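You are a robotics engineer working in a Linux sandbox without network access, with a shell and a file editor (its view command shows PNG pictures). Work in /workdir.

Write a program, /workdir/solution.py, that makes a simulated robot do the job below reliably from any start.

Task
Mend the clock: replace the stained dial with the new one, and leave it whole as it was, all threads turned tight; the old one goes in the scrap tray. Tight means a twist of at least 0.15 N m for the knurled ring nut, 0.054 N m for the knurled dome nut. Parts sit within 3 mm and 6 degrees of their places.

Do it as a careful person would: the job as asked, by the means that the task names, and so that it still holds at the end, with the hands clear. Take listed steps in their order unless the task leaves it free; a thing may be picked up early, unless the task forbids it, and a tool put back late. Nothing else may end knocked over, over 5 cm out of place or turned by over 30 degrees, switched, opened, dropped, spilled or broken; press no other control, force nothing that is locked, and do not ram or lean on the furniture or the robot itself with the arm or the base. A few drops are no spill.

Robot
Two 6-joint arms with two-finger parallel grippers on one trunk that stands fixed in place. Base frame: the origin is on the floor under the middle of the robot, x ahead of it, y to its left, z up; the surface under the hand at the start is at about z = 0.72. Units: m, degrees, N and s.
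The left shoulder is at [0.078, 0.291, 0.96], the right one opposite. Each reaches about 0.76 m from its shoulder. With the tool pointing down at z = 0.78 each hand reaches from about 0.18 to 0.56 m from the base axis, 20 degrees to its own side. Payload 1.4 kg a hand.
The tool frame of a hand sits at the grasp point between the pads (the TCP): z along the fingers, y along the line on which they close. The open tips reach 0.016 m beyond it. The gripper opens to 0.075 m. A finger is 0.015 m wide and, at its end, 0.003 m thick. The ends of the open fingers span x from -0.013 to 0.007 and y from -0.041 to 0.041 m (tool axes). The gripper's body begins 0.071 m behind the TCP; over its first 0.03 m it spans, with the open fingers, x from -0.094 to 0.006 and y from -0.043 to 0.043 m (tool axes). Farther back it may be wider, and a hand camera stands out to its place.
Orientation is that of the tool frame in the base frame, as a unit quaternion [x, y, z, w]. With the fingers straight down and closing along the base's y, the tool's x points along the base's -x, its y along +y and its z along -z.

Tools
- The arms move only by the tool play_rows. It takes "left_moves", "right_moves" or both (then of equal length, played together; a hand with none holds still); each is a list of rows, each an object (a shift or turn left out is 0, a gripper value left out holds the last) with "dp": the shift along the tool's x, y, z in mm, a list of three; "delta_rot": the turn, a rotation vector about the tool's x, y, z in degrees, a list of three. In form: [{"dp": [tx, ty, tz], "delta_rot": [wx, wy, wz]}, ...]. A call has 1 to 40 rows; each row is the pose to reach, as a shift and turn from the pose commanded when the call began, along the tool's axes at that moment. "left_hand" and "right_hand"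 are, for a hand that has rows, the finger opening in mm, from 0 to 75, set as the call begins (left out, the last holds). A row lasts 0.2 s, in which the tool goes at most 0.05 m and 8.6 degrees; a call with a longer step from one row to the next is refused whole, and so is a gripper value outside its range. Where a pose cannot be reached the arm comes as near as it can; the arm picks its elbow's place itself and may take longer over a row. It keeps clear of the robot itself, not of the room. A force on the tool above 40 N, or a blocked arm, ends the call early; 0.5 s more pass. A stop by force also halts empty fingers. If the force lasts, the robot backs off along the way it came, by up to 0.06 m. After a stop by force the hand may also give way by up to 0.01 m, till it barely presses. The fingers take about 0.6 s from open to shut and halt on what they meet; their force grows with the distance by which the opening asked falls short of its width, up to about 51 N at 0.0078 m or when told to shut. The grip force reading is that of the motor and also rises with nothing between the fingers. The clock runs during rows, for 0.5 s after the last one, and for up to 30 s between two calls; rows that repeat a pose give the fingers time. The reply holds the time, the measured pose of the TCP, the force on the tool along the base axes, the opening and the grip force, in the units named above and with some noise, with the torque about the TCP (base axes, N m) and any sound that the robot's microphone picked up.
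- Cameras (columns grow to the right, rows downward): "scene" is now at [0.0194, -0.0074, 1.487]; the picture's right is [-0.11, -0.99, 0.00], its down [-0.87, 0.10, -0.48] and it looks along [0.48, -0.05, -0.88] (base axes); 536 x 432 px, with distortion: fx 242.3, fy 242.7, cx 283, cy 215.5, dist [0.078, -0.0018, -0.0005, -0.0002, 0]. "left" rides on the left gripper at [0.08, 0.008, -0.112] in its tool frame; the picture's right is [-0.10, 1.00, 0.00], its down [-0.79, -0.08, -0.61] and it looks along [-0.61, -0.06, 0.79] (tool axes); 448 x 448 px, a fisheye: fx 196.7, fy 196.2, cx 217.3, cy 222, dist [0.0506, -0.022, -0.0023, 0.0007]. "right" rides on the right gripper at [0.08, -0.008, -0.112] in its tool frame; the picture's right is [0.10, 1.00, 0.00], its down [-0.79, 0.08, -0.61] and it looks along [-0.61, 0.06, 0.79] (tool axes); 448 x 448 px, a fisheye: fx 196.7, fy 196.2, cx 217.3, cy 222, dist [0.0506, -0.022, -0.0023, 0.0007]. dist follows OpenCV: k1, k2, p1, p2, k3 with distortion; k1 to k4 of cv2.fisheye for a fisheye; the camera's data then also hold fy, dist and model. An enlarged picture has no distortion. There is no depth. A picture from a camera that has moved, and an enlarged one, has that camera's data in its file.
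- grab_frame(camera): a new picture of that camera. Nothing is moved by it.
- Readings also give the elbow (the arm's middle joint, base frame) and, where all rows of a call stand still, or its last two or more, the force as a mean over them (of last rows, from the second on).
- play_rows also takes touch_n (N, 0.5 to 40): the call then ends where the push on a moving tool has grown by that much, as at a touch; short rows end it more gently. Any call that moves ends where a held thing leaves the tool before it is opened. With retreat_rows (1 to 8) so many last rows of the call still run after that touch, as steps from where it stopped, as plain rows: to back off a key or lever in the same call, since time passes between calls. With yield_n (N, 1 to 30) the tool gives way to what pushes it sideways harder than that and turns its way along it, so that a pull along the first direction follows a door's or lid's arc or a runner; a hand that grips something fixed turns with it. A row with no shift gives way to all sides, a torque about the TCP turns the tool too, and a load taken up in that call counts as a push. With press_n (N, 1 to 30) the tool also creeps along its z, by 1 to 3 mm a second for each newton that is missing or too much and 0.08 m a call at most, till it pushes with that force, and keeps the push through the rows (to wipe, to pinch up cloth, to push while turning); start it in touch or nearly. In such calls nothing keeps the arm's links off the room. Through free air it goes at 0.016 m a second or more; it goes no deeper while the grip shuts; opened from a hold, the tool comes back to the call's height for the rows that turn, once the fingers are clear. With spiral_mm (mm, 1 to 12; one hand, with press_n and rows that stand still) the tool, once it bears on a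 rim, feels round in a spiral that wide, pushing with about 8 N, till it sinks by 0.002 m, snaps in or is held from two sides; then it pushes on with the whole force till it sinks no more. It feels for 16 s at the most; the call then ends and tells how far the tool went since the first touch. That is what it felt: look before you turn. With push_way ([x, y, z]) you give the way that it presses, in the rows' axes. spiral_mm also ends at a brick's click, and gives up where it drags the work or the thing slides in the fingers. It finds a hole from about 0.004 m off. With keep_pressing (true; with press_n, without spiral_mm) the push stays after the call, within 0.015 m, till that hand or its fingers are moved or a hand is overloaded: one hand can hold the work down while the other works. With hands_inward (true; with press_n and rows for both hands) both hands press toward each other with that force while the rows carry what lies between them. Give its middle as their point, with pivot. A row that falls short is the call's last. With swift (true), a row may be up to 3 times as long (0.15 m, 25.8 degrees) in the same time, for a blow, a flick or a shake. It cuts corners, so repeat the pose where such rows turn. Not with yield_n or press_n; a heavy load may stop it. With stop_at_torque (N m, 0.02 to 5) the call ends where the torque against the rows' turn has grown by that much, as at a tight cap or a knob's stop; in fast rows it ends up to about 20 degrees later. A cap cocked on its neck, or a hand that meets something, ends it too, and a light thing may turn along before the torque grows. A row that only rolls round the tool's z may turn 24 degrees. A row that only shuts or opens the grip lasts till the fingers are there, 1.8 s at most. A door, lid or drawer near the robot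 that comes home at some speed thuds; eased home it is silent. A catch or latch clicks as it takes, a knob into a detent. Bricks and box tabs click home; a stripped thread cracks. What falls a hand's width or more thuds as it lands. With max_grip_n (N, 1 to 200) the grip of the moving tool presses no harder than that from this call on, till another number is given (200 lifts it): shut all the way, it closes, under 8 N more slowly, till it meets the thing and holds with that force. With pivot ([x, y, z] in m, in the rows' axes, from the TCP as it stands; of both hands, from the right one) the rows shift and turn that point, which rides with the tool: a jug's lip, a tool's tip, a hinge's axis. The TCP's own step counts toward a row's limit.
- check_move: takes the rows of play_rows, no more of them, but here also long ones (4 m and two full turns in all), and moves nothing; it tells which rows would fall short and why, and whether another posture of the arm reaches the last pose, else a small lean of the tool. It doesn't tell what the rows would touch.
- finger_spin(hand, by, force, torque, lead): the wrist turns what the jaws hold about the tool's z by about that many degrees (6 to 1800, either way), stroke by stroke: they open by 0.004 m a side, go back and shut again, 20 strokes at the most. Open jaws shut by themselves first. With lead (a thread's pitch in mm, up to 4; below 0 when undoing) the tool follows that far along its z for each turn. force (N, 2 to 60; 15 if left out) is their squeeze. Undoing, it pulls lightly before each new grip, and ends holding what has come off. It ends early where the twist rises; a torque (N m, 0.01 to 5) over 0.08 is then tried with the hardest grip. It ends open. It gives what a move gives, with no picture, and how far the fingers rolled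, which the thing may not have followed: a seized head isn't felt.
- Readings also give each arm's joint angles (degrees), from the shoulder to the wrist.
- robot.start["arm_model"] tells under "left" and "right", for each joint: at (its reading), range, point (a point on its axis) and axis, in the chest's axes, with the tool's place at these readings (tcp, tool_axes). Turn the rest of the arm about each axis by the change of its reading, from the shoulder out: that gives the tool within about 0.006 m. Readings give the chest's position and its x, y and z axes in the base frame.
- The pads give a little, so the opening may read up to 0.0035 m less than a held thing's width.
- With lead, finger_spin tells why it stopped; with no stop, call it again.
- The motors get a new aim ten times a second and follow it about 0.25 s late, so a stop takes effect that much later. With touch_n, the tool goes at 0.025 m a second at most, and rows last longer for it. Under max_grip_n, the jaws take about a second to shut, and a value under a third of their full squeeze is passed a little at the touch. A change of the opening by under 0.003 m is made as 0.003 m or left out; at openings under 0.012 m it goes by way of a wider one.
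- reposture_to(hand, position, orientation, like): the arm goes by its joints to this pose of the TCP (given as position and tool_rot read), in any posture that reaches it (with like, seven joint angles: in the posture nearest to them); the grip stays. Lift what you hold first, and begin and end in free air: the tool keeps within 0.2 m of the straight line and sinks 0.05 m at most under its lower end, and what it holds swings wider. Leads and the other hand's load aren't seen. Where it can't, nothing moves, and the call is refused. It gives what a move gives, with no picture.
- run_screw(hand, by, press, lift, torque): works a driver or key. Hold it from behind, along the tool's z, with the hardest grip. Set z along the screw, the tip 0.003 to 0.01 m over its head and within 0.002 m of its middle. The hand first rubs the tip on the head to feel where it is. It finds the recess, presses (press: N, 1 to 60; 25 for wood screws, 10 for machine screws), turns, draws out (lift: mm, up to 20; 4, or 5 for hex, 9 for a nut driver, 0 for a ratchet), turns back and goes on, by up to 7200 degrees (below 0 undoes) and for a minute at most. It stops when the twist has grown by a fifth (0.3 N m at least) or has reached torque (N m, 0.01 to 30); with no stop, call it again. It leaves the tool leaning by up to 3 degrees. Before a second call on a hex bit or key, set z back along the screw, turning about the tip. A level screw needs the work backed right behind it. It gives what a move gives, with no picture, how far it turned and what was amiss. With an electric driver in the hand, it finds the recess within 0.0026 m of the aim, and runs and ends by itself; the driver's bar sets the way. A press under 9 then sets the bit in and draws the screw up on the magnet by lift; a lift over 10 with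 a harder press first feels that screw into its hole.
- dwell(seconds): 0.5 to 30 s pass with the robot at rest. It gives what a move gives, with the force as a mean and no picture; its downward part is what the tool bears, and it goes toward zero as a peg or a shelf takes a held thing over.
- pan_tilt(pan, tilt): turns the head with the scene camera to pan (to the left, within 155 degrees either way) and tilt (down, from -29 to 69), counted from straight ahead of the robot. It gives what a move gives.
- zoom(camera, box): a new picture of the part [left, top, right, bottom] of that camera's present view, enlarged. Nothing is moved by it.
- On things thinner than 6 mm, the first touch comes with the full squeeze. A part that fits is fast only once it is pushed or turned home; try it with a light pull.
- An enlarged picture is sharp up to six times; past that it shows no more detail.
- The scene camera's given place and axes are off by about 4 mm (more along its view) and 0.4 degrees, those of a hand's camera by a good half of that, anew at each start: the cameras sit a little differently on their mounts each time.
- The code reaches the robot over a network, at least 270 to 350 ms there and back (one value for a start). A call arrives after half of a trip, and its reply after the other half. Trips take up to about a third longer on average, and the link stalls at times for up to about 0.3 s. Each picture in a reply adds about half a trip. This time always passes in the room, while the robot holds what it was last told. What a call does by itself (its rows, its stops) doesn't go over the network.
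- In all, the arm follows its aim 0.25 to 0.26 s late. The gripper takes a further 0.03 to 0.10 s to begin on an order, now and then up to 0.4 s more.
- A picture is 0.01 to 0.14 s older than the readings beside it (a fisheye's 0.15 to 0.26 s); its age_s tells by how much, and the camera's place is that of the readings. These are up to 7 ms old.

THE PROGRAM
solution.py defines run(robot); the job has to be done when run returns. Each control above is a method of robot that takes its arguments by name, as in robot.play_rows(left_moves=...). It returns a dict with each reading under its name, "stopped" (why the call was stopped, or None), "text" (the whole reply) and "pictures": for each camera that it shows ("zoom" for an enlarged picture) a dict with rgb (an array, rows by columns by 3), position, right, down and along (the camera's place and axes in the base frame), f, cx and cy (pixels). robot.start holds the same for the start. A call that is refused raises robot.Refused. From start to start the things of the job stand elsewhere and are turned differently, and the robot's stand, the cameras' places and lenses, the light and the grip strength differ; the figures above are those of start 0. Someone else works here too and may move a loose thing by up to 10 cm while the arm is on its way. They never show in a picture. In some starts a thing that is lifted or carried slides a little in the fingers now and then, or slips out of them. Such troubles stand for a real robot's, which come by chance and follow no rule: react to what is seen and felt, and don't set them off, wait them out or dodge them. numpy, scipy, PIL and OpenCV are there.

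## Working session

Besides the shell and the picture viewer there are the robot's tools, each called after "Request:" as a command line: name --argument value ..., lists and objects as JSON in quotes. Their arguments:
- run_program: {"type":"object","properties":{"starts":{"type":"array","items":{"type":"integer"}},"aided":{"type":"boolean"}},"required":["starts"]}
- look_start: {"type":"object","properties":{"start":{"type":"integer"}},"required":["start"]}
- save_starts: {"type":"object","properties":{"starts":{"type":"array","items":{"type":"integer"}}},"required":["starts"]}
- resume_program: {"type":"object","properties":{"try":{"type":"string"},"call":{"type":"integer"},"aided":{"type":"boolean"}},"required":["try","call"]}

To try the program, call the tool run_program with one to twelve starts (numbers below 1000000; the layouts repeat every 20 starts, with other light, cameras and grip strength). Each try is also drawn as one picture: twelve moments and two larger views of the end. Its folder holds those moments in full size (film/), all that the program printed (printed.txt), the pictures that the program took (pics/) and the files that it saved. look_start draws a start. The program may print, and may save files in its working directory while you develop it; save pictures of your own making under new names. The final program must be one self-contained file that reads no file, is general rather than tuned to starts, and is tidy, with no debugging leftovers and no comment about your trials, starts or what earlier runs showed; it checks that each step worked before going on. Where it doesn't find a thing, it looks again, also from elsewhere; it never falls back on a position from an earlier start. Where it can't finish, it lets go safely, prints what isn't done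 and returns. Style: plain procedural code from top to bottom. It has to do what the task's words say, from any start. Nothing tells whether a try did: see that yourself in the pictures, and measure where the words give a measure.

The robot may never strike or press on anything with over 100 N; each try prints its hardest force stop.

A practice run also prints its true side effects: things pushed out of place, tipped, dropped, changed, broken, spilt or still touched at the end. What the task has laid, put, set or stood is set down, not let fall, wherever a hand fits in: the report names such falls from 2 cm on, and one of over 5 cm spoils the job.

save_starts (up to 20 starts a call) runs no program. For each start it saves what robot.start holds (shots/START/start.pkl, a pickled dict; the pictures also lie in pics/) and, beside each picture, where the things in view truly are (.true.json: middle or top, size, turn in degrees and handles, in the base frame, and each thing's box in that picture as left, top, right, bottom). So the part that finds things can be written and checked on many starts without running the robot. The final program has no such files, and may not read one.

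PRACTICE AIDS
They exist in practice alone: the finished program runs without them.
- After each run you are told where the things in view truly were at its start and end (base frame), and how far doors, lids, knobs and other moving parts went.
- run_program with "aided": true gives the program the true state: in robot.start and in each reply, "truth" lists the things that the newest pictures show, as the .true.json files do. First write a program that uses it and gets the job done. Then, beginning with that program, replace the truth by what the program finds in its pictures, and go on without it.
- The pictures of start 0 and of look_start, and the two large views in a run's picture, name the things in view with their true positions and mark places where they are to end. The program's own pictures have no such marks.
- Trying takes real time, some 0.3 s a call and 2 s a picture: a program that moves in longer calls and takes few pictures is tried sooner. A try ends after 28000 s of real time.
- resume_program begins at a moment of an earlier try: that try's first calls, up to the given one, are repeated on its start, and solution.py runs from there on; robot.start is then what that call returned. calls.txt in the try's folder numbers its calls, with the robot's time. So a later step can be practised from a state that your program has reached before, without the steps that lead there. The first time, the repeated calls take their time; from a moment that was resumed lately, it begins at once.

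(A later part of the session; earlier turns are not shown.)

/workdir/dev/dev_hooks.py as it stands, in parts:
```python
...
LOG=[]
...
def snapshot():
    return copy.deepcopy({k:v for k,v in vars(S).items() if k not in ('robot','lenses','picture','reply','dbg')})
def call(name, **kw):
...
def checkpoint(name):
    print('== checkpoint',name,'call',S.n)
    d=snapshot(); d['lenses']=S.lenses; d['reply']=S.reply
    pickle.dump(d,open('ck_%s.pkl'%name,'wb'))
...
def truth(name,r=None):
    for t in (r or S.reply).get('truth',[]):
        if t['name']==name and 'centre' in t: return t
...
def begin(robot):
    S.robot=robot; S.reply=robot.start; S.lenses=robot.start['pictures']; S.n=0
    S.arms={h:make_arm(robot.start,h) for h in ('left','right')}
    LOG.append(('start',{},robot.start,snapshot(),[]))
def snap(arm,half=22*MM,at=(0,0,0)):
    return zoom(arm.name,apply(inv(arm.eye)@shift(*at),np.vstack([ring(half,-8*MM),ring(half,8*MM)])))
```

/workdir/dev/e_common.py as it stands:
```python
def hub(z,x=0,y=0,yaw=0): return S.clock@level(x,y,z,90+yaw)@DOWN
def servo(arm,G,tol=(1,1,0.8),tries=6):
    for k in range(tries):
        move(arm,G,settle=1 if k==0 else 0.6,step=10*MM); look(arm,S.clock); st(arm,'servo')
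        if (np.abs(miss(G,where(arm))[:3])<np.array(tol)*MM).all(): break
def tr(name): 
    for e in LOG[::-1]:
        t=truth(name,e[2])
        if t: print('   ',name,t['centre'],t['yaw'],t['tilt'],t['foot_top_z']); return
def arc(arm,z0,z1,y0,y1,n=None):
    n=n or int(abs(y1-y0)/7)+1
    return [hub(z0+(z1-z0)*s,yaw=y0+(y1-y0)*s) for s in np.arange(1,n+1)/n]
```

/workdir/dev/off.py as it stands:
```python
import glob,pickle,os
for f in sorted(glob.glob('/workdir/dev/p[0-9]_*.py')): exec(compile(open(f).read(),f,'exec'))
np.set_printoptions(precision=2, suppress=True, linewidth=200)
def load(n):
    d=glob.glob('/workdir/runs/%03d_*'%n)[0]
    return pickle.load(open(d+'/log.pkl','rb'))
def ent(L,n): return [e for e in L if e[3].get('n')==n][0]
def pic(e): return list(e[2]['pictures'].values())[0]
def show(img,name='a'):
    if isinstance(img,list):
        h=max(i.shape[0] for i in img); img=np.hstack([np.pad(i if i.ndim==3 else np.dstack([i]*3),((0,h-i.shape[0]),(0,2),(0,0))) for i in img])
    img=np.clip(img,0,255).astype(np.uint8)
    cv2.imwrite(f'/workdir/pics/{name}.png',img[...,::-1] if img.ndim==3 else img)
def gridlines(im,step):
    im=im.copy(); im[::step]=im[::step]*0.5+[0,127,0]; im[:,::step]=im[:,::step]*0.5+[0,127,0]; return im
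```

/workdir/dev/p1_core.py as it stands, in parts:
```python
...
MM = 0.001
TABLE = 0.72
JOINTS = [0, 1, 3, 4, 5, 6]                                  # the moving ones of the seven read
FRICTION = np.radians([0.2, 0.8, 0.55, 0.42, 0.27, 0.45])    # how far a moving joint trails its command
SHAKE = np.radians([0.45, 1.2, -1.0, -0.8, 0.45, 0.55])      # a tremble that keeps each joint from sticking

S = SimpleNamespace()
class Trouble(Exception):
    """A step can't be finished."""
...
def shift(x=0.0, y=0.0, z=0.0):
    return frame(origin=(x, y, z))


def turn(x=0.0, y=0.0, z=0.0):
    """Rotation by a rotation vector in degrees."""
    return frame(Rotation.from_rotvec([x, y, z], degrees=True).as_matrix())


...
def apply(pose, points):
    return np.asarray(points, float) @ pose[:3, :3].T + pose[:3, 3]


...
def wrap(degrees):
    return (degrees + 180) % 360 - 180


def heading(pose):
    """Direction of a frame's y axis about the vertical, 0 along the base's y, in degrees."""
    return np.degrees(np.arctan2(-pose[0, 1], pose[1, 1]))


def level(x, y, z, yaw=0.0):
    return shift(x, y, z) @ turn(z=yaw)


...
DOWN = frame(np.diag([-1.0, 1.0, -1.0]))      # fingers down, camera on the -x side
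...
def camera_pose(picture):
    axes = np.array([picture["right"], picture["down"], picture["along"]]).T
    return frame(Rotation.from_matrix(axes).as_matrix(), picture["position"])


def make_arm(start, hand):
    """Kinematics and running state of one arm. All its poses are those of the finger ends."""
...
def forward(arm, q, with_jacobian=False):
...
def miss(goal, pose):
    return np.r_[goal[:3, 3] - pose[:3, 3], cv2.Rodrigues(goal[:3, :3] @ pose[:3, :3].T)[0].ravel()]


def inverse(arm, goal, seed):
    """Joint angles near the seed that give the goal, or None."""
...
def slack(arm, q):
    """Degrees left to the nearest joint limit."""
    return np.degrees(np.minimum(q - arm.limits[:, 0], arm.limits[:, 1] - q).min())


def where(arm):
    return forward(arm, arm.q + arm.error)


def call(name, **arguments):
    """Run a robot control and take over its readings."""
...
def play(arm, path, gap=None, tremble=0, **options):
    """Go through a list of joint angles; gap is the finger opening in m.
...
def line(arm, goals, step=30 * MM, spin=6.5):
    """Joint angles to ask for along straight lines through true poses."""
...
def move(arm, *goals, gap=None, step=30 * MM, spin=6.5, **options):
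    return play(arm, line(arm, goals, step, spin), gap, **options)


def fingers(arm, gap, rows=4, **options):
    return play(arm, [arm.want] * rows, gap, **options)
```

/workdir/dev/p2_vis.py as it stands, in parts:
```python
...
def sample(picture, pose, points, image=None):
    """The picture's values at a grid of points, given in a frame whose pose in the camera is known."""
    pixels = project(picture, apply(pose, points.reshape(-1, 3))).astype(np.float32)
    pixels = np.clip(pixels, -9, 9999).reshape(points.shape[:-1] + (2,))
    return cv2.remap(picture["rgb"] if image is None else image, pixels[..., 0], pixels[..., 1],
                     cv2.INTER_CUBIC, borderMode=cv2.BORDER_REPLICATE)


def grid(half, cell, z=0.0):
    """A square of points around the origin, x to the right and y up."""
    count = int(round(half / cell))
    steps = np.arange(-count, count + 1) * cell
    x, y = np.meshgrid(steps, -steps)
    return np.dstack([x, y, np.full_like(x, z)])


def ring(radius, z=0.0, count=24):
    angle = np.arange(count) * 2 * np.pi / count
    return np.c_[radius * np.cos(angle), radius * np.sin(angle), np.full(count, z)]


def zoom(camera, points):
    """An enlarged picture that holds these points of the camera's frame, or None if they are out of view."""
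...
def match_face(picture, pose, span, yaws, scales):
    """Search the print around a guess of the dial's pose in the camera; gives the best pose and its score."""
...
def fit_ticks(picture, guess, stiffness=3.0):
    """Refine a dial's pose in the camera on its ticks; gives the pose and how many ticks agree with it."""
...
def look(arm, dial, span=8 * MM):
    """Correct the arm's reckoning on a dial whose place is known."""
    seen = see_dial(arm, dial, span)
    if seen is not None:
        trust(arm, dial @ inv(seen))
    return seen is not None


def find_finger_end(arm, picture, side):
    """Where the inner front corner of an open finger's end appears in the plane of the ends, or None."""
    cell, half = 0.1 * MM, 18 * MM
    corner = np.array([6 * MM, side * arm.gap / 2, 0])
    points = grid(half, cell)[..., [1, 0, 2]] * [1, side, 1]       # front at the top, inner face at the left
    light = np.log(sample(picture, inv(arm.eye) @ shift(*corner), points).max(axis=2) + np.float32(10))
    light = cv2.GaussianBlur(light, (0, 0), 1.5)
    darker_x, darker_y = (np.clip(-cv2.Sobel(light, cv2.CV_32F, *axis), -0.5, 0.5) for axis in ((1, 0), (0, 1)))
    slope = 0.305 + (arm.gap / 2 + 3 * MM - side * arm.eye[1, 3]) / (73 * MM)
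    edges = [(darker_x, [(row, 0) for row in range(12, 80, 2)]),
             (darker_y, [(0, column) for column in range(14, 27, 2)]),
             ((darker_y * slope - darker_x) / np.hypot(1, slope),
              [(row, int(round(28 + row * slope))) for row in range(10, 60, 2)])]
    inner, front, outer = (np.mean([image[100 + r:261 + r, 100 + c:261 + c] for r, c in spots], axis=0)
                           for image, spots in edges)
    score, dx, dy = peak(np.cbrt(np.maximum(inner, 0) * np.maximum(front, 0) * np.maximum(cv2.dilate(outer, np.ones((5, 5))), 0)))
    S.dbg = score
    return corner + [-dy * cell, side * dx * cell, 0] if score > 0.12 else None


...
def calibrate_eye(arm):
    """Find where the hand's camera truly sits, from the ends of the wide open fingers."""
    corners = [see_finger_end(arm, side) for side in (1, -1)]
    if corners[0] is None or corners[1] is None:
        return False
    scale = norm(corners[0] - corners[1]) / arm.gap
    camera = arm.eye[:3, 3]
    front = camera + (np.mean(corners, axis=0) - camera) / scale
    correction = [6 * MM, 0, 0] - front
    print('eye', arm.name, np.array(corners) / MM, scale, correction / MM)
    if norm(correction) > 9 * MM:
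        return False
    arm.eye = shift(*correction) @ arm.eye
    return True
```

View /workdir/pics/a.png

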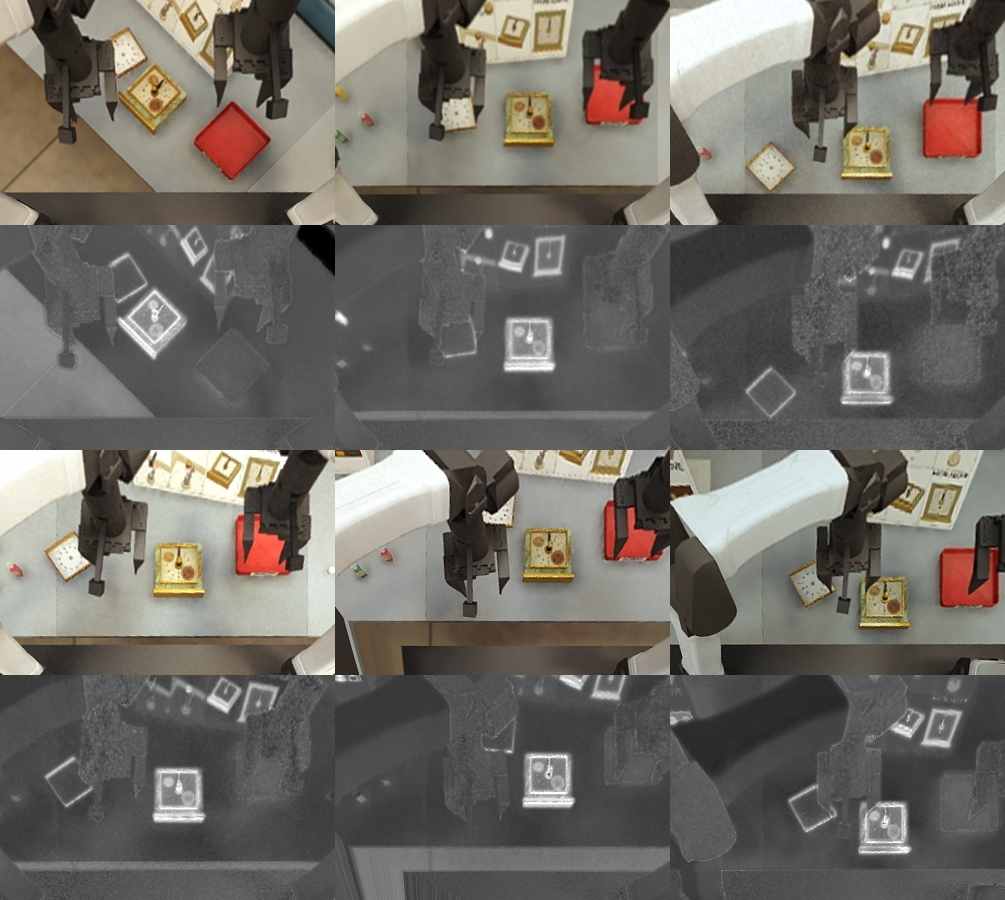

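```bash
cd /workdir/dev; python3 - <<'EOF'
s=open('p1_core.py').read()
s=s.replace('''TABLE = 0.72
''','''TABLE = 0.72
SLAB = 30 * MM                # height of the case's top over the table
PLATE = 3 * MM                # height of a dial's face over what it lies on
''')
s+='''

def posture(arm, goal):
    """Joint angles as read for a true pose, with room to spare at the limits, or None."""
    out = goal[:2, 3] - arm.points[0][:2]
    q = np.radians([0.0, 50, 80, 55, 90, 0])
    q[0] = np.arctan2(out[1], out[0]) * arm.axes[0][2]
    pose, jacobian = forward(arm, q, True)
    q[5] = miss(goal, pose)[3:] @ jacobian[3:, 5]
    q = inverse(arm, goal, q)
    if q is None:
        return None
    q = np.radians(wrap(np.degrees(q))) - arm.error
    return q if slack(arm, q) > 5 and q[2] + arm.error[2] > np.radians(24) else None


def travel(arm, goal, gap=None, pace=1.0, **options):
    """Go to a pose by the joints, never lower than the lower end of the way."""
    last = posture(arm, goal)
    if last is None:
        raise Trouble("a pose is beyond the %s arm's reach" % arm.name)
    first = arm.want
    ends = [forward(arm, q + arm.error) for q in (first, last)]
    floor = min(end[2, 3] for end in ends)
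    size = max(norm(ends[0][:3, 3] - ends[1][:3, 3]) / 0.03, np.degrees(np.abs(last - first).max()) / 9)
    path = []
    for share in np.linspace(0, 1, int(size / pace) + 4)[1:]:
        q = first + (last - first) * (1 - np.cos(share * np.pi)) / 2 + arm.error
        pose = forward(arm, q)
        raised = inverse(arm, shift(z=floor - pose[2, 3]) @ pose, q) if pose[2, 3] < floor - MM else None
        path.append((q if raised is None else raised) - arm.error)
    return play(arm, path, gap, swift=True, **options)


def rest(arm):
    """Put the hand beside the robot, where it hides nothing."""
    side = np.sign(arm.points[0][1])
    travel(arm, level(0.25, side * 0.40, 0.89, side * 25) @ DOWN, gap=75 * MM)


def learn_sag(arm, gain=0.6):
    """Shift later commands by a share of what the free arm has just fallen short."""
    arm.aim = arm.aim + gain * (arm.q - arm.want)
'''
open('p1_core.py','w').write(s)
s=open('p2_vis.py').read()
s=s.replace("    S.dbg = score\n","").replace("    print('eye', arm.name, np.array(corners) / MM, scale, correction / MM)\n","")
open('p2_vis.py','w').write(s)
EOF
cat > p3_scene.py <<'EOF'


# ---------------------------------------------------------------- the table as the head sees it

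AREA = level(0.42, 0, 0, -90)       # middle of the part of the table that the hands can reach
CELL = 2.5 * MM


def take_overview():
    S.overview = call("grab_frame", camera="scene")["pictures"]["scene"]
    S.head = camera_pose(S.overview)


def top_view(height):
    """The overview as seen from straight above at this height, and the base's x, y, z of each pixel."""
    points = apply(AREA, grid(0.55, CELL, height)[80:-90])
    return sample(S.overview, inv(S.head), points).astype(np.float32), points


def goldness(rgb):
    return (np.minimum(rgb[..., 0], rgb[..., 1]) - rgb[..., 2]) / (rgb.mean(axis=-1) + 20)


def find_rims(height):
    """Poses at which a square gold rim seems to lie at this height, the likeliest first."""
    view, points = top_view(height)
    gold = cv2.GaussianBlur(goldness(view), (0, 0), 0.8)
    yaws, square, scores = np.arange(0, 90, 6), grid(0.075, CELL), []
    for yaw in yaws:
        total = 0
        for side in range(4):
            x, y, _ = np.moveaxis(apply(turn(z=-yaw - 90 * side), square), 2, 0)
            rim, inside = (np.exp(-((y - at) / CELL) ** 2) * (np.abs(x) < 0.042) for at in (0.053, 0.043))
            contrast = cv2.filter2D(gold, -1, rim / rim.sum() - inside / inside.sum())
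            total = total + np.sqrt(np.clip(contrast, 0, 0.3))
        scores.append(total)
    best, which, poses = np.max(scores, axis=0), np.argmax(scores, axis=0), []
    for _ in range(8):
        _, score, _, (column, row) = cv2.minMaxLoc(best)
        if score > 0.6:
            poses.append(level(*points[row, column], yaws[which[row, column]] - 90))
        cv2.circle(best, (column, row), int(0.07 / CELL), 0, -1)
    return poses


def confirm_dial(guess, height):
    """Read the print of a supposed dial in an enlarged picture; gives its pose if its face lies at this height."""
    pose = inv(S.head) @ level(*guess[:2, 3], height, heading(guess))
    picture = zoom("scene", apply(pose, ring(75 * MM)))
    if picture is None:
        return None
    yaws = [quarter + off for quarter in (0, 90, 180, 270) for off in (-4, 0, 4)]
    pose, score = match_face(picture, pose, 16 * MM, yaws, (0.98, 1.02))
    pose, ticks = fit_ticks(picture, pose, 100.0) if score > 0.3 else (pose, 0)
    pose = S.head @ pose
    if ticks < 10 or abs(pose[2, 3] - height) > 15 * MM:
        return None
    ray = pose[:3, 3] - S.head[:3, 3]
    return level(*(S.head[:3, 3] + ray * (height - S.head[2, 3]) / ray[2]), heading(pose))


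def surroundings(pose):
    """Typical colour just outside a dial's rim."""
    band = grid(0.064, 4 * MM).reshape(-1, 3)
    band = band[np.abs(band).max(axis=1) > 0.061]
    return np.median(sample(S.overview, inv(S.head) @ pose, band[None])[0].astype(np.float32), axis=0)


def redness(rgb):
    return (rgb[..., 0] - np.maximum(rgb[..., 1], rgb[..., 2])) / (rgb[..., 0] + 20)


def find_dial(on_case):
    """The dial that lies on the case, or the one that lies on the bare table."""
    height = TABLE + PLATE + (SLAB if on_case else 0)
    for guess in find_rims(height + 8 * MM):
        around = surroundings(guess)
        if (goldness(around) > 0.25) == on_case and redness(around) < 0.3:
            dial = confirm_dial(guess, height)
            if dial is not None:
                return dial
    return None


def find_tray():
    view, points = top_view(TABLE + 16 * MM)
    red = cv2.morphologyEx((redness(view) > 0.45).astype(np.uint8), cv2.MORPH_OPEN, np.ones((3, 3)))
    for outline in cv2.findContours(red, cv2.RETR_EXTERNAL, cv2.CHAIN_APPROX_NONE)[0]:
        (column, row), sides, angle = cv2.minAreaRect(outline)
        if all(0.15 < side * CELL < 0.21 for side in sides) and cv2.contourArea(outline) > 0.8 * np.prod(sides):
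            return level(*points[int(row), int(column), :2], TABLE + 4 * MM, -angle)
    return None


def search(what, finder):
    """Run a finder on new overviews, with the head turned several ways, until it gives something."""
    for pan, tilt in ((0, 60), (18, 55), (-18, 55), (0, 68), (0, 48)):
        if norm(np.subtract(S.reply["head pan, tilt"], (pan, tilt))) > 3:
            call("pan_tilt", pan=pan, tilt=tilt)
            S.overview = None
        if S.overview is None:
            take_overview()
        found = finder()
        if found is not None:
            return found
        S.overview = None
    raise Trouble("the %s is nowhere to be seen" % what)
EOF
cat > e11.py <<'EOF'
def main(robot):
    begin(robot); S.overview=None
    for arm in S.arms.values(): rest(arm)
    c=search('clock',lambda:find_dial(True)); d=search('new dial',lambda:find_dial(False)); t=search('tray',find_tray)
    for n,p in (('stained dial',c),('new dial',d),('scrap tray',t)):
        T=[truth(n,e[2]) for e in LOG if truth(n,e[2])][-1]
        print(n[:3],(p[:2,3]-T['centre'][:2])/MM,'%.1f'%wrap(heading(p)-T['yaw']),end='; ')
    print(S.n)
EOF
cat > mk.sh <<'EOF'
#!/bin/sh
cd /workdir/dev; cat p[0-9]_*.py dev_hooks.py e_common.py $1 > ../solution.py; python3 -m py_compile ../solution.py; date
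EOF
chmod +x mk.sh; sed -i "s/not in ('robot','lenses','picture','reply','dbg')/not in ('robot','lenses','picture','reply','dbg','overview')/" dev_hooks.py
cat > a7.py <<'EOF'
from off import *
import json,time
for s in range(20):
    st=pickle.load(open('/workdir/shots/%d/start.pkl'%s,'rb')); S.overview=st['pictures']['scene']; S.head=camera_pose(S.overview)
    T={t['name']:t for f in glob.glob('/workdir/shots/%d/pics/*.true.json'%s) for t in json.load(open(f))['things'] if 'centre' in t}
    t0=time.time()
    for n,h in (('stained dial',0.761),('new dial',0.731)):
        R=find_rims(h)
        if n not in T: continue
        d=[norm(r[:2,3]-T[n]['centre'][:2]) for r in R]; i=int(np.argmin(d))
        print(s,n[:3],'rank',i,'of',len(R),'d %.0f'%(d[i]/MM),'yaw %.0f'%((heading(R[i])-T[n]['yaw']+45)%90-45),'gold %.2f'%goldness(surroundings(R[i])),end=' | ')
    t=find_tray(); print(None if t is None else t[:2,3]-T['scrap tray']['centre'][:2],'%.1f'%(time.time()-t0))
A=make_arm(st,'left');B=make_arm(st,'right')
for a in (A,B):
    sd=np.sign(a.points[0][1]); print(np.degrees(posture(a,level(0.25,sd*0.4,0.89,sd*25)@DOWN)),np.degrees(posture(a,level(0.42,0,0.8,-sd*140)@DOWN)))
EOF
python3 a7.py
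```

```text
0 sta rank 0 of 8 d 10 yaw -3 gold 0.26 | 0 new rank 1 of 8 d 10 yaw -2 gold 0.15 | [0.01 0.01] 0.9
1 sta rank 0 of 8 d 4 yaw 0 gold 0.31 | 1 new rank 3 of 8 d 132 yaw 27 gold 0.25 | None 0.9
2 sta rank 0 of 8 d 10 yaw 0 gold 0.32 | 2 new rank 6 of 8 d 6 yaw -2 gold 0.10 | None 0.8
3 sta rank 0 of 8 d 11 yaw 0 gold 0.28 | 3 new rank 0 of 8 d 8 yaw 3 gold 0.10 | None 0.7
4 sta rank 0 of 8 d 4 yaw 0 gold 0.33 | 4 new rank 1 of 8 d 3 yaw -2 gold 0.09 | [0. 0.] 0.8
5 sta rank 0 of 8 d 4 yaw 0 gold 0.29 | 5 new rank 2 of 8 d 4 yaw 3 gold 0.07 | [0.01 0.  ] 0.7
6 sta rank 0 of 8 d 4 yaw 0 gold 0.31 | 6 new rank 1 of 8 d 4 yaw -2 gold 0.08 | [ 0.01 -0.01] 0.7
7 sta rank 0 of 8 d 6 yaw 0 gold 0.38 | 7 new rank 1 of 8 d 9 yaw 4 gold 0.09 | None 0.9
8 sta rank 0 of 8 d 6 yaw 0 gold 0.34 | 8 new rank 2 of 8 d 11 yaw -5 gold 0.13 | None 0.9
9 sta rank 0 of 8 d 6 yaw 0 gold 0.31 | 9 new rank 3 of 8 d 7 yaw -2 gold 0.09 | None 0.7
10 sta rank 0 of 8 d 7 yaw 3 gold 0.34 | 10 new rank 2 of 8 d 8 yaw 6 gold 0.11 | None 0.6
11 sta rank 0 of 8 d 11 yaw 0 gold 0.30 | 11 new rank 3 of 8 d 12 yaw 2 gold 0.11 | None 0.6
12 sta rank 0 of 8 d 3 yaw 0 gold 0.30 | 12 new rank 5 of 8 d 1 yaw 5 gold 0.13 | None 0.8
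13 sta rank 0 of 8 d 8 yaw 0 gold 0.33 | 13 new rank 1 of 8 d 8 yaw 1 gold 0.02 | None 0.9
14 sta rank 0 of 8 d 8 yaw 0 gold 0.28 | 14 new rank 4 of 8 d 105 yaw -1 gold 0.03 | None 0.8
15 sta rank 0 of 8 d 8 yaw 0 gold 0.26 | 15 new rank 5 of 8 d 9 yaw 4 gold 0.03 | None 0.7
16 sta rank 0 of 8 d 8 yaw 0 gold 0.34 | 16 new rank 2 of 8 d 8 yaw -4 gold 0.05 | [-0.  0.] 0.7
17 sta rank 0 of 8 d 17 yaw 0 gold 0.33 | 17 new rank 1 of 8 d 18 yaw 3 gold 0.12 | None 0.9
18 sta rank 0 of 8 d 0 yaw 0 gold 0.32 | 18 new rank 0 of 8 d 3 yaw 1 gold 0.06 | None 0.8
19 sta rank 0 of 8 d 0 yaw 0 gold 0.27 | 19 new rank 1 of 8 d 1 yaw 1 gold 0.07 | None 0.7
[-27.31  -0.04 121.73  58.31  90.    -2.3 ] [ 45.28  49.83  70.98  59.19  90.   -94.72]
[-27.25  -0.05 121.75  58.3   90.    -2.26] [ 45.29  49.83  70.98  59.19  90.   -94.71]
```

```bash
cd /workdir/dev; python3 - <<'EOF'
s=open('p3_scene.py').read()
i=s.index('def surroundings'); j=s.index('def redness')
s=s[:i]+s[j:]
i=s.index('def find_dial'); j=s.index('def find_tray')
s=s[:i]+'''def find_dial(height, avoid=()):
    """A dial whose face lies at this height, away from the given poses."""
    for guess in find_rims(height + 8 * MM):
        if all(norm(guess[:2, 3] - pose[:2, 3]) > 0.08 for pose in avoid):
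            dial = confirm_dial(guess, height)
            if dial is not None:
                return dial
    return None


'''+s[j:]
open('p3_scene.py','w').write(s)
s=open('e11.py').read()
s=s.replace("find_dial(True)","find_dial(TABLE+SLAB+PLATE)").replace("find_dial(False)","find_dial(TABLE+PLATE,[c])")
open('e11.py','w').write(s)
EOF
./mk.sh e11.py
```

```text
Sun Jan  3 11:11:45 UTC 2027
```

Request:
run_program --starts '[0,1,3,14]' --aided true

```text
start 0: the program ran to its end; ended at 10 s after 6 calls; force stops 0; side effects: none; picture: runs/015_start0/film.png
truly, at the start (base frame, m): new dial middle [0.619, 0.126, 0.727], turned -58.0 degrees; knurled ring nut middle [0.481, 0.028, 0.757], turned -135.0 degrees; minute hand middle [0.494, 0.015, 0.774], turned -135.0 degrees; stained dial middle [0.481, 0.028, 0.757], turned -135.0 degrees; scrap tray top [0.346, -0.205, 0.724], turned -135.0 degrees; scrap tray middle [0.346, -0.205, 0.734], turned -135.0 degrees; onyx clock case middle [0.477, 0.032, 0.752], turned -135.0 degrees; round gem middle [0.148, -0.304, 0.726], turned -135.0 degrees; square gem middle [0.148, -0.403, 0.726], turned -155.0 degrees
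truly, at the end (base frame, m): new dial middle [0.619, 0.126, 0.727], turned -58.0 degrees; knurled ring nut middle [0.481, 0.028, 0.757], turned -135.0 degrees; hour hand middle [0.489, 0.02, 0.765], turned -135.0 degrees; minute hand middle [0.494, 0.015, 0.774], turned -135.0 degrees; knurled dome nut middle [0.481, 0.028, 0.784], turned -135.0 degrees; stained dial middle [0.481, 0.028, 0.757], turned -135.0 degrees; scrap tray top [0.346, -0.205, 0.724], turned -135.0 degrees; square gem middle [0.148, -0.403, 0.726], turned -155.0 degrees; round gem middle [0.148, -0.304, 0.726], turned -135.0 degrees; scrap tray middle [0.346, -0.205, 0.734], turned -135.0 degrees; necklace setting block middle [-0.043, -0.495, 0.736], turned -135.0 degrees; leaflet middle [0.204, -0.742, 0.853], turned -135.0 degrees
sta [4.  9.2] 0.2; new [4.3  9.89] 0.4; scr [ 9. 10.] 90.0; 6

start 1: the program ran to its end; ended at 12 s after 7 calls; force stops 0; side effects: none; picture: runs/015_start1/film.png
truly, at the start (base frame, m): new dial middle [0.557, 0.153, 0.727], turned 165.0 degrees; knurled ring nut middle [0.42, -0.04, 0.757], turned -90.0 degrees; knurled dome nut middle [0.42, -0.04, 0.784], turned -90.0 degrees; stained dial middle [0.42, -0.04, 0.757], turned -90.0 degrees; scrap tray top [0.49, -0.3, 0.724], turned -90.0 degrees; onyx clock case middle [0.414, -0.04, 0.752], turned -90.0 degrees; scrap tray middle [0.49, -0.3, 0.734], turned -90.0 degrees; rose attar vial middle [0.41, 0.445, 0.75], turned -78.0 degrees
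truly, at the end (base frame, m): new dial middle [0.557, 0.153, 0.727], turned 165.0 degrees; knurled ring nut middle [0.42, -0.04, 0.757], turned -90.0 degrees; hour hand middle [0.432, -0.04, 0.765], turned -90.0 degrees; minute hand middle [0.439, -0.04, 0.774], turned -90.0 degrees; knurled dome nut middle [0.42, -0.04, 0.784], turned -90.0 degrees; stained dial middle [0.42, -0.04, 0.757], turned -90.0 degrees; scrap tray top [0.49, -0.3, 0.724], turned -90.0 degrees; khus attar vial middle [0.36, 0.525, 0.75], turned -55.0 degrees; rose attar vial middle [0.41, 0.445, 0.75], turned -78.0 degrees; round gem middle [0.42, -0.51, 0.726], turned -90.0 degrees; drop gem middle [0.348, -0.579, 0.726], turned 60.0 degrees; small round gem middle [0.42, -0.58, 0.726], turned -90.0 degrees; jasmine attar vial middle [0.49, 0.525, 0.75], turned -110.0 degrees; scrap tray middle [0.49, -0.3, 0.734], turned -90.0 degrees; square gem middle [0.49, -0.58, 0.726], turned -110.0 degrees; attar gift stand middle [0.44, 0.705, 0.732], turned -90.0 degrees
sta [ 0.37 -4.67] 0.0; new [ 0.59 -3.82] 0.1; scr [ 5.  -2.5] 90.0; 7

start 3: the program ran to its end; ended at 10 s after 6 calls; force stops 0; side effects: none; picture: runs/015_start3/film.png
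truly, at the start (base frame, m): new dial middle [0.397, 0.371, 0.727], turned -177.0 degrees; knurled ring nut middle [0.47, 0.06, 0.757], turned -90.0 degrees; knurled dome nut middle [0.47, 0.06, 0.784], turned -90.0 degrees; stained dial middle [0.47, 0.06, 0.757], turned -90.0 degrees; scrap tray top [0.54, -0.2, 0.724], turned -90.0 degrees; onyx clock case middle [0.464, 0.06, 0.752], turned -90.0 degrees; scrap tray middle [0.54, -0.2, 0.734], turned -90.0 degrees; round gem middle [0.47, -0.41, 0.726], turned -90.0 degrees; rose attar vial middle [0.46, 0.545, 0.75], turned -78.0 degrees; drop gem middle [0.398, -0.479, 0.726], turned 60.0 degrees
truly, at the end (base frame, m): new dial middle [0.397, 0.371, 0.727], turned -177.0 degrees; knurled ring nut middle [0.47, 0.06, 0.757], turned -90.0 degrees; hour hand middle [0.482, 0.06, 0.765], turned -90.0 degrees; minute hand middle [0.489, 0.06, 0.774], turned -90.0 degrees; knurled dome nut middle [0.47, 0.06, 0.784], turned -90.0 degrees; stained dial middle [0.47, 0.06, 0.757], turned -90.0 degrees; scrap tray top [0.54, -0.2, 0.724], turned -90.0 degrees; drop gem middle [0.398, -0.479, 0.726], turned 60.0 degrees; round gem middle [0.47, -0.41, 0.726], turned -90.0 degrees; small round gem middle [0.47, -0.48, 0.726], turned -90.0 degrees; rose attar vial middle [0.46, 0.545, 0.75], turned -78.0 degrees; khus attar vial middle [0.41, 0.625, 0.75], turned -55.0 degrees; square gem middle [0.54, -0.48, 0.726], turned -110.0 degrees; scrap tray middle [0.54, -0.2, 0.734], turned -90.0 degrees; necklace setting block middle [0.47, -0.68, 0.736], turned -90.0 degrees; jasmine attar vial middle [0.54, 0.625, 0.75], turned -110.0 degrees
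sta [-6.51  4.42] 0.0; new [-5.48  4.55] 0.3; scr [-5.  5.] 0.0; 6

start 14: the program ran to its end; ended at 10 s after 6 calls; force stops 0; side effects: none; picture: runs/015_start14/film.png
truly, at the start (base frame, m): new dial middle [0.615, 0.016, 0.727], turned -5.0 degrees; knurled ring nut middle [0.47, -0.14, 0.757], turned -90.0 degrees; stained dial middle [0.47, -0.14, 0.757], turned -90.0 degrees; scrap tray top [0.54, -0.4, 0.724], turned -90.0 degrees; onyx clock case middle [0.464, -0.14, 0.752], turned -90.0 degrees; scrap tray middle [0.54, -0.4, 0.734], turned -90.0 degrees; rose attar vial middle [0.46, 0.345, 0.75], turned -78.0 degrees; round gem middle [0.47, -0.61, 0.726], turned -90.0 degrees
truly, at the end (base frame, m): new dial middle [0.615, 0.016, 0.727], turned -5.0 degrees; knurled ring nut middle [0.47, -0.14, 0.757], turned -90.0 degrees; hour hand middle [0.482, -0.14, 0.765], turned -90.0 degrees; minute hand middle [0.489, -0.14, 0.774], turned -90.0 degrees; knurled dome nut middle [0.47, -0.14, 0.784], turned -90.0 degrees; stained dial middle [0.47, -0.14, 0.757], turned -90.0 degrees; scrap tray top [0.54, -0.4, 0.724], turned -90.0 degrees; khus attar vial middle [0.41, 0.425, 0.75], turned -55.0 degrees; rose attar vial middle [0.46, 0.345, 0.75], turned -78.0 degrees; jasmine attar vial middle [0.54, 0.425, 0.75], turned -110.0 degrees; scrap tray middle [0.54, -0.4, 0.734], turned -90.0 degrees; round gem middle [0.47, -0.61, 0.726], turned -90.0 degrees; attar gift stand middle [0.49, 0.605, 0.732], turned -90.0 degrees; drop gem middle [0.398, -0.679, 0.726], turned 60.0 degrees; onyx clock case middle [0.464, -0.14, 0.752], turned -90.0 degrees; small round gem middle [0.47, -0.68, 0.726], turned -90.0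 degrees
sta [-5.36  0.45] -0.0; new [-7.02  0.14] -0.2; scr [-2.5  2.5] 0.0; 6
```

```bash
cd /workdir/dev; cat >> p3_scene.py <<'EOF'


def clearance():
    """For each pixel of the top view: how far the nearest thing or table edge is, and where the pixel lies."""
    view, points = top_view(TABLE)
    view = cv2.GaussianBlur(view, (0, 0), 1.0) + 10
    light = view.mean(axis=2)
    tint = view / light[..., None]
    near = np.abs(norm(points[..., :2] - S.clock[:2, 3], axis=2) - 0.14) < 0.03
    bare = norm(tint - np.median(tint[near], axis=0), axis=2) < 0.12
    bare &= np.abs(np.log(light / np.median(light[near]))) < 0.45
    for pose, half in ((S.clock, 0.08), (S.dial, 0.07), (S.tray, 0.09)):
        bare &= np.abs(apply(inv(pose), points)[..., :2]).max(axis=2) > half
    return cv2.distanceTransform(np.pad(bare, 1).astype(np.uint8), cv2.DIST_L2, 5)[1:-1, 1:-1] * CELL, points
EOF
cat > p4_work.py <<'EOF'


# ---------------------------------------------------------------- working on the shaft
# A part's frame lies in the middle of its underside, with z up and y along a hand's blade.
# Heights are counted from the face of the dial on the clock.

DEPTH = 2 * MM                # the finger ends stay this far over a gripped part's underside
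SHAFT = 31 * MM               # height of the shaft's tip
ABOVE = 50 * MM               # a height at which the finger ends clear everything on the clock


def make_part(name, width, seat, height, blade=0.0, lead=0.0):
    return SimpleNamespace(name=name, width=width * MM, seat=seat * MM, height=height * MM,
                           blade=blade * MM, lead=lead * MM, pose=None)


def hold(pose, z, yaw=0.0, pitch=None):
    """Pose of finger ends that straddle the axis of a frame; at yaw 0 the camera is on its -y side."""
    return pose @ level(0, 0, z, 90 + yaw) @ DOWN @ turn(y=-(S.pitch if pitch is None else pitch))


def height(arm):
    return where(arm)[2, 3] - S.clock[2, 3]


def choose_arm():
    """The arm, lean of the tool and range of yaw that turn things on the shaft best."""
    arms = sorted(S.arms.values(), key=lambda arm: norm(arm.points[0][:2] - S.clock[:2, 3]))
    for pitch in (0, 4, 8, 12):
        for arm in arms:
            span = [0, 0]
            for end, step in ((0, -6), (1, 6)):
                while abs(span[end]) < 220 and posture(arm, hold(S.clock, ABOVE, span[end] + step, pitch)) is not None:
                    span[end] += step
            if span[1] - span[0] > 180 and span[0] < -12 and span[1] > 12:
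                S.arm, S.pitch, S.span = arm, pitch, (span[0] + 6, span[1] - 6)
                return
    raise Trouble("neither hand reaches the clock")


def choose_spots(parts):
    """A bare place on the table for each part, near the clock and within the working arm's reach."""
    room, points = clearance()
    local = apply(inv(S.clock), points)
    cost = 0.3 * norm(local[..., :2], axis=2) + 0.15 * norm(points[..., :2] - S.arm.points[0][:2], axis=2)
    for part in parts:
        ahead = apply(inv(AREA), points + S.clock[:3, 1] * part.blade)[..., :2] - apply(inv(AREA), points[0, 0])[:2]
        ahead = cv2.remap(room, *np.moveaxis(ahead * [1, -1] / CELL, 2, 0).astype(np.float32), cv2.INTER_LINEAR)
        score = np.minimum(np.minimum(room, ahead + 0.02), 0.05) - cost - (local[..., 1] > 0)
        for index in np.argsort(-score, axis=None)[:4000:20]:
            part.spot = level(*points.reshape(-1, 3)[index], heading(S.clock))
            if room.flat[index] > 0.025 and all(posture(S.arm, hold(part.spot, z)) is not None for z in (0, 0.09)):
                break
        else:
            raise Trouble("there is no room to lay the %s down" % part.name)
        for end in (0, part.blade):
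            taken = norm(points - apply(part.spot, (0, end, 0)), axis=2)
            room = np.minimum(room, np.maximum(taken - 0.008, 0)).astype(np.float32)


def home(arm, goal, dial=None, side=2 * MM, up=1.2 * MM, hop=7 * MM):
    """Hop onto a pose from above until the finger ends are on it; with a dial, as measured on that dial."""
    for attempt in range(8):
        error = miss(goal, where(arm))
        if attempt or norm(error[:2]) > side or abs(error[2]) > up:
            move(arm, shift(z=hop) @ goal, goal, step=4 * MM)
            learn_sag(arm, 0.7)
        if dial is not None and not look(arm, dial):
            raise Trouble("the dial is out of sight")
        error = miss(goal, where(arm))
        slackness = 1 + 0.12 * attempt
        if norm(error[:2]) < side * slackness and abs(error[2]) < up * slackness:
            return
    raise Trouble("the %s hand does not get to its place" % arm.name)


def swing(arm, heights, yaws, wait=0, end=(), **options):
    """Turn the fingers about the shaft between two yaws while their height changes, after so many rows of waiting."""
    count = int(abs(yaws[1] - yaws[0]) / 14) + 1
    goals = [hold(S.clock, np.interp(share, np.linspace(0, 1, len(heights)), heights), np.interp(share, (0, 1), yaws))
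             for share in np.arange(1, count + 1) / count]
    return play(arm, [arm.want] * wait + line(arm, goals + list(end), spin=15), swift=True, **options)


def holding(arm, part):
    return abs(arm.gap - part.width + 1.2 * MM) < 2.2 * MM


def come_over(arm, yaw=0.0):
    """Bring the hand over the shaft and correct its reckoning there."""
    travel(arm, hold(S.clock, ABOVE + 10 * MM, yaw))
    if not look(arm, S.clock, 12 * MM):
        raise Trouble("the dial is out of sight")


def unscrew(part):
    arm, (first, last) = S.arm, S.span
    wide, z = part.width + 10 * MM, part.seat + DEPTH
    come_over(arm, first)
    move(arm, hold(S.clock, ABOVE - 5 * MM, first), gap=wide)
    look(arm, S.clock)
    for stroke in range(30):
        home(arm, hold(S.clock, z, first), S.clock if stroke % 3 == 0 else None, up=1.5 * MM)
        before = height(arm)
        swing(arm, (z, z + 7 * MM), (first, last), wait=5, gap=0, max_grip_n=30)
        dbg('turned', stroke, before / MM, part.name)
        if height(arm) > before + 2.5 * MM and holding(arm, part):
            move(arm, hold(S.clock, z + 16 * MM, last), step=3 * MM)
            if height(arm) > before + 9 * MM and holding(arm, part):
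                move(arm, hold(S.clock, SHAFT + 10 * MM, last), step=5 * MM)
                part.rise = z - part.seat - DEPTH
                return
        z += part.lead * (last - first) / 360
        swing(arm, (z + 6 * MM,), (last, first), wait=2, end=[hold(S.clock, z + rise * MM, first) for rise in (3, 0)], gap=wide)
        learn_sag(arm, 0.4)
    raise Trouble("the %s does not come off" % part.name)


def pull(part):
    arm, z = S.arm, part.seat + DEPTH
    come_over(arm)
    move(arm, hold(S.clock, ABOVE - 10 * MM), gap=part.width + 12 * MM)
    look(arm, S.clock)
    home(arm, hold(S.clock, z), S.clock)
    fingers(arm, 0, 5, max_grip_n=45)
    before = height(arm)
    snap(arm, 30 * MM)
    for lift in range(10, 100, 6):
        move(arm, hold(S.clock, z + lift * MM), step=3 * MM)
        dbg('pull', lift, before / MM)
        if height(arm) > before + 5 * MM:
            break
    move(arm, hold(S.clock, SHAFT + 12 * MM), step=4 * MM)


def park(part):
    arm = S.arm
    travel(arm, hold(S.clock, SHAFT + 12 * MM))
    snap(arm, 30 * MM)
    move(arm, hold(part.spot, SLAB + PLATE + SHAFT + 12 * MM), hold(part.spot, 14 * MM), step=20 * MM)
    move(arm, hold(part.spot, -8 * MM), step=3 * MM)
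    dbg('down', part.name)
    snap(arm, 30 * MM)
    fingers(arm, part.width + 14 * MM)
    snap(arm, 30 * MM)
    move(arm, hold(part.spot, 25 * MM), step=6 * MM)
    snap(arm, 40 * MM, (0, 0, 0.025))
    dbg('parked', part.name)
    move(arm, hold(part.spot, SLAB + PLATE + ABOVE))
    part.pose = part.spot
EOF
cat > e_common.py <<'EOF'
def dbg(tag,*more,arm=None):
    arm=arm or S.arm; P=inv(S.clock)@where(arm); r=S.reply; ex=[]
    for m in more:
        t=isinstance(m,str) and [t for t in r.get('truth',[]) if m in t['name'] and 'centre' in t]
        ex.append('%s yaw %s tilt %s z %s'%(t[0]['centre'][:2],t[0]['yaw'],t[0]['tilt'],t[0]['foot_top_z'][0]) if t else '%.1f'%m if isinstance(m,float) else str(m))
    print('%s n%d t%.0f'%(tag,S.n,r['time_s']),(P[:3,3]/MM).round(1),'tilt',np.degrees(P[:2,2]).round(1),'gap %.1f'%(arm.gap/MM),'F',r[arm.name+'_force'],'T',r[arm.name+'_torque'][2],'lag6 %.1f'%np.degrees(arm.aim-arm.q)[5],*ex)
def setup(robot):
    begin(robot); S.overview=None
    S.parts=[make_part('dome nut',14,25,12,lead=0.7),make_part('minute hand',13,17,8,blade=45.5),make_part('hour hand',16,8,8,blade=31),make_part('ring nut',24,0,7,lead=0.75)]
    for arm in S.arms.values(): rest(arm)
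    S.clock=search('clock',lambda:find_dial(TABLE+SLAB+PLATE)); S.dial=search('new dial',lambda:find_dial(TABLE+PLATE,[S.clock])); S.tray=search('tray',find_tray)
    choose_arm(); choose_spots(S.parts)
    print(S.arm.name,S.pitch,S.span,[(inv(S.clock)@p.spot)[:2,3] for p in S.parts])
    travel(S.arm,hold(S.parts[0].spot,0.09),gap=75*MM); print('eye',calibrate_eye(S.arm))
EOF
cat > e12.py <<'EOF'
def main(robot):
    setup(robot)
    for p in S.parts:
        checkpoint(p.name.split()[0])
        (unscrew if p.lead else pull)(p); park(p)
    checkpoint('bare')
    come_over(S.arm); snap(S.arm,40*MM,(0,0,0.05))
EOF
cat > a8.py <<'EOF'
from off import *
import time
ims=[]
for d in sorted(glob.glob('/workdir/runs/015_*')):
    L=pickle.load(open(d+'/log.pkl','rb')); st=L[0][2]
    S.arms={h:make_arm(st,h) for h in ('left','right')}
    S.overview=[pic(e) for e in L if e[0]=='grab_frame'][0]; S.head=camera_pose(S.overview)
    T={t['name']:t for e in L for t in e[2].get('truth',[]) if 'centre' in t}
    S.clock=level(*T['stained dial']['centre'][:2],0.753,T['stained dial']['yaw']); S.dial=level(*T['new dial']['centre'][:2],0.723,T['new dial']['yaw']); S.tray=find_tray()
    t0=time.time(); choose_arm(); print(S.arm.name,S.pitch,S.span,time.time()-t0)
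    parts=[make_part('dome nut',14,25,12,lead=0.7),make_part('minute hand',13,17,8,blade=45.5),make_part('hour hand',16,8,8,blade=31),make_part('ring nut',24,0,7,lead=0.75)]
    choose_spots(parts); v,pts=top_view(TABLE); room,_=clearance()
    for p in parts:
        for e in np.linspace(0,p.blade,8): v[norm(pts-apply(p.spot,(0,e,0)),axis=2)<(0.007 if e==0 else 0.003)]=[0,0,255]
    v[room==0]*=0.6; ims.append(v)
show(np.vstack([np.hstack(ims[:2]),np.hstack(ims[2:])]))
print([list(e[2].keys())[-3:] for e in L[:4]])
EOF
python3 a8.py
```

```text
left 8 (-96, 120) 0.06420636177062988
right 0 (-72, 144) 0.02852153778076172
right 0 (-90, 132) 0.03381156921386719
left 0 (-138, 78) 0.0316927433013916
[['truth', 'pictures', 'arm_model'], ['head pan, tilt', 'truth', 'pictures'], ['head pan, tilt', 'truth', 'pictures'], ['head pan, tilt', 'truth', 'pictures']]
```

View /workdir/pics/a.png

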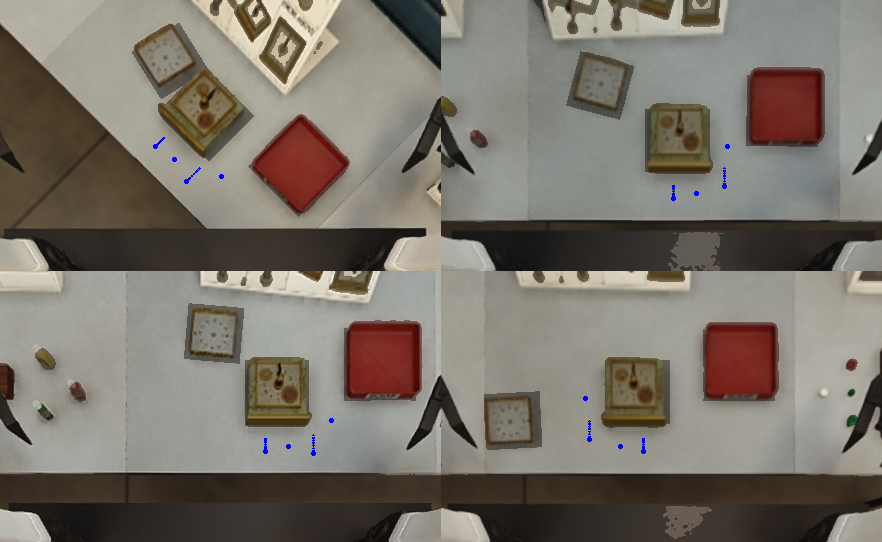

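```bash
cd /workdir/dev; ./mk.sh e12.py
```

```text
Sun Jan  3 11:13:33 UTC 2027
```

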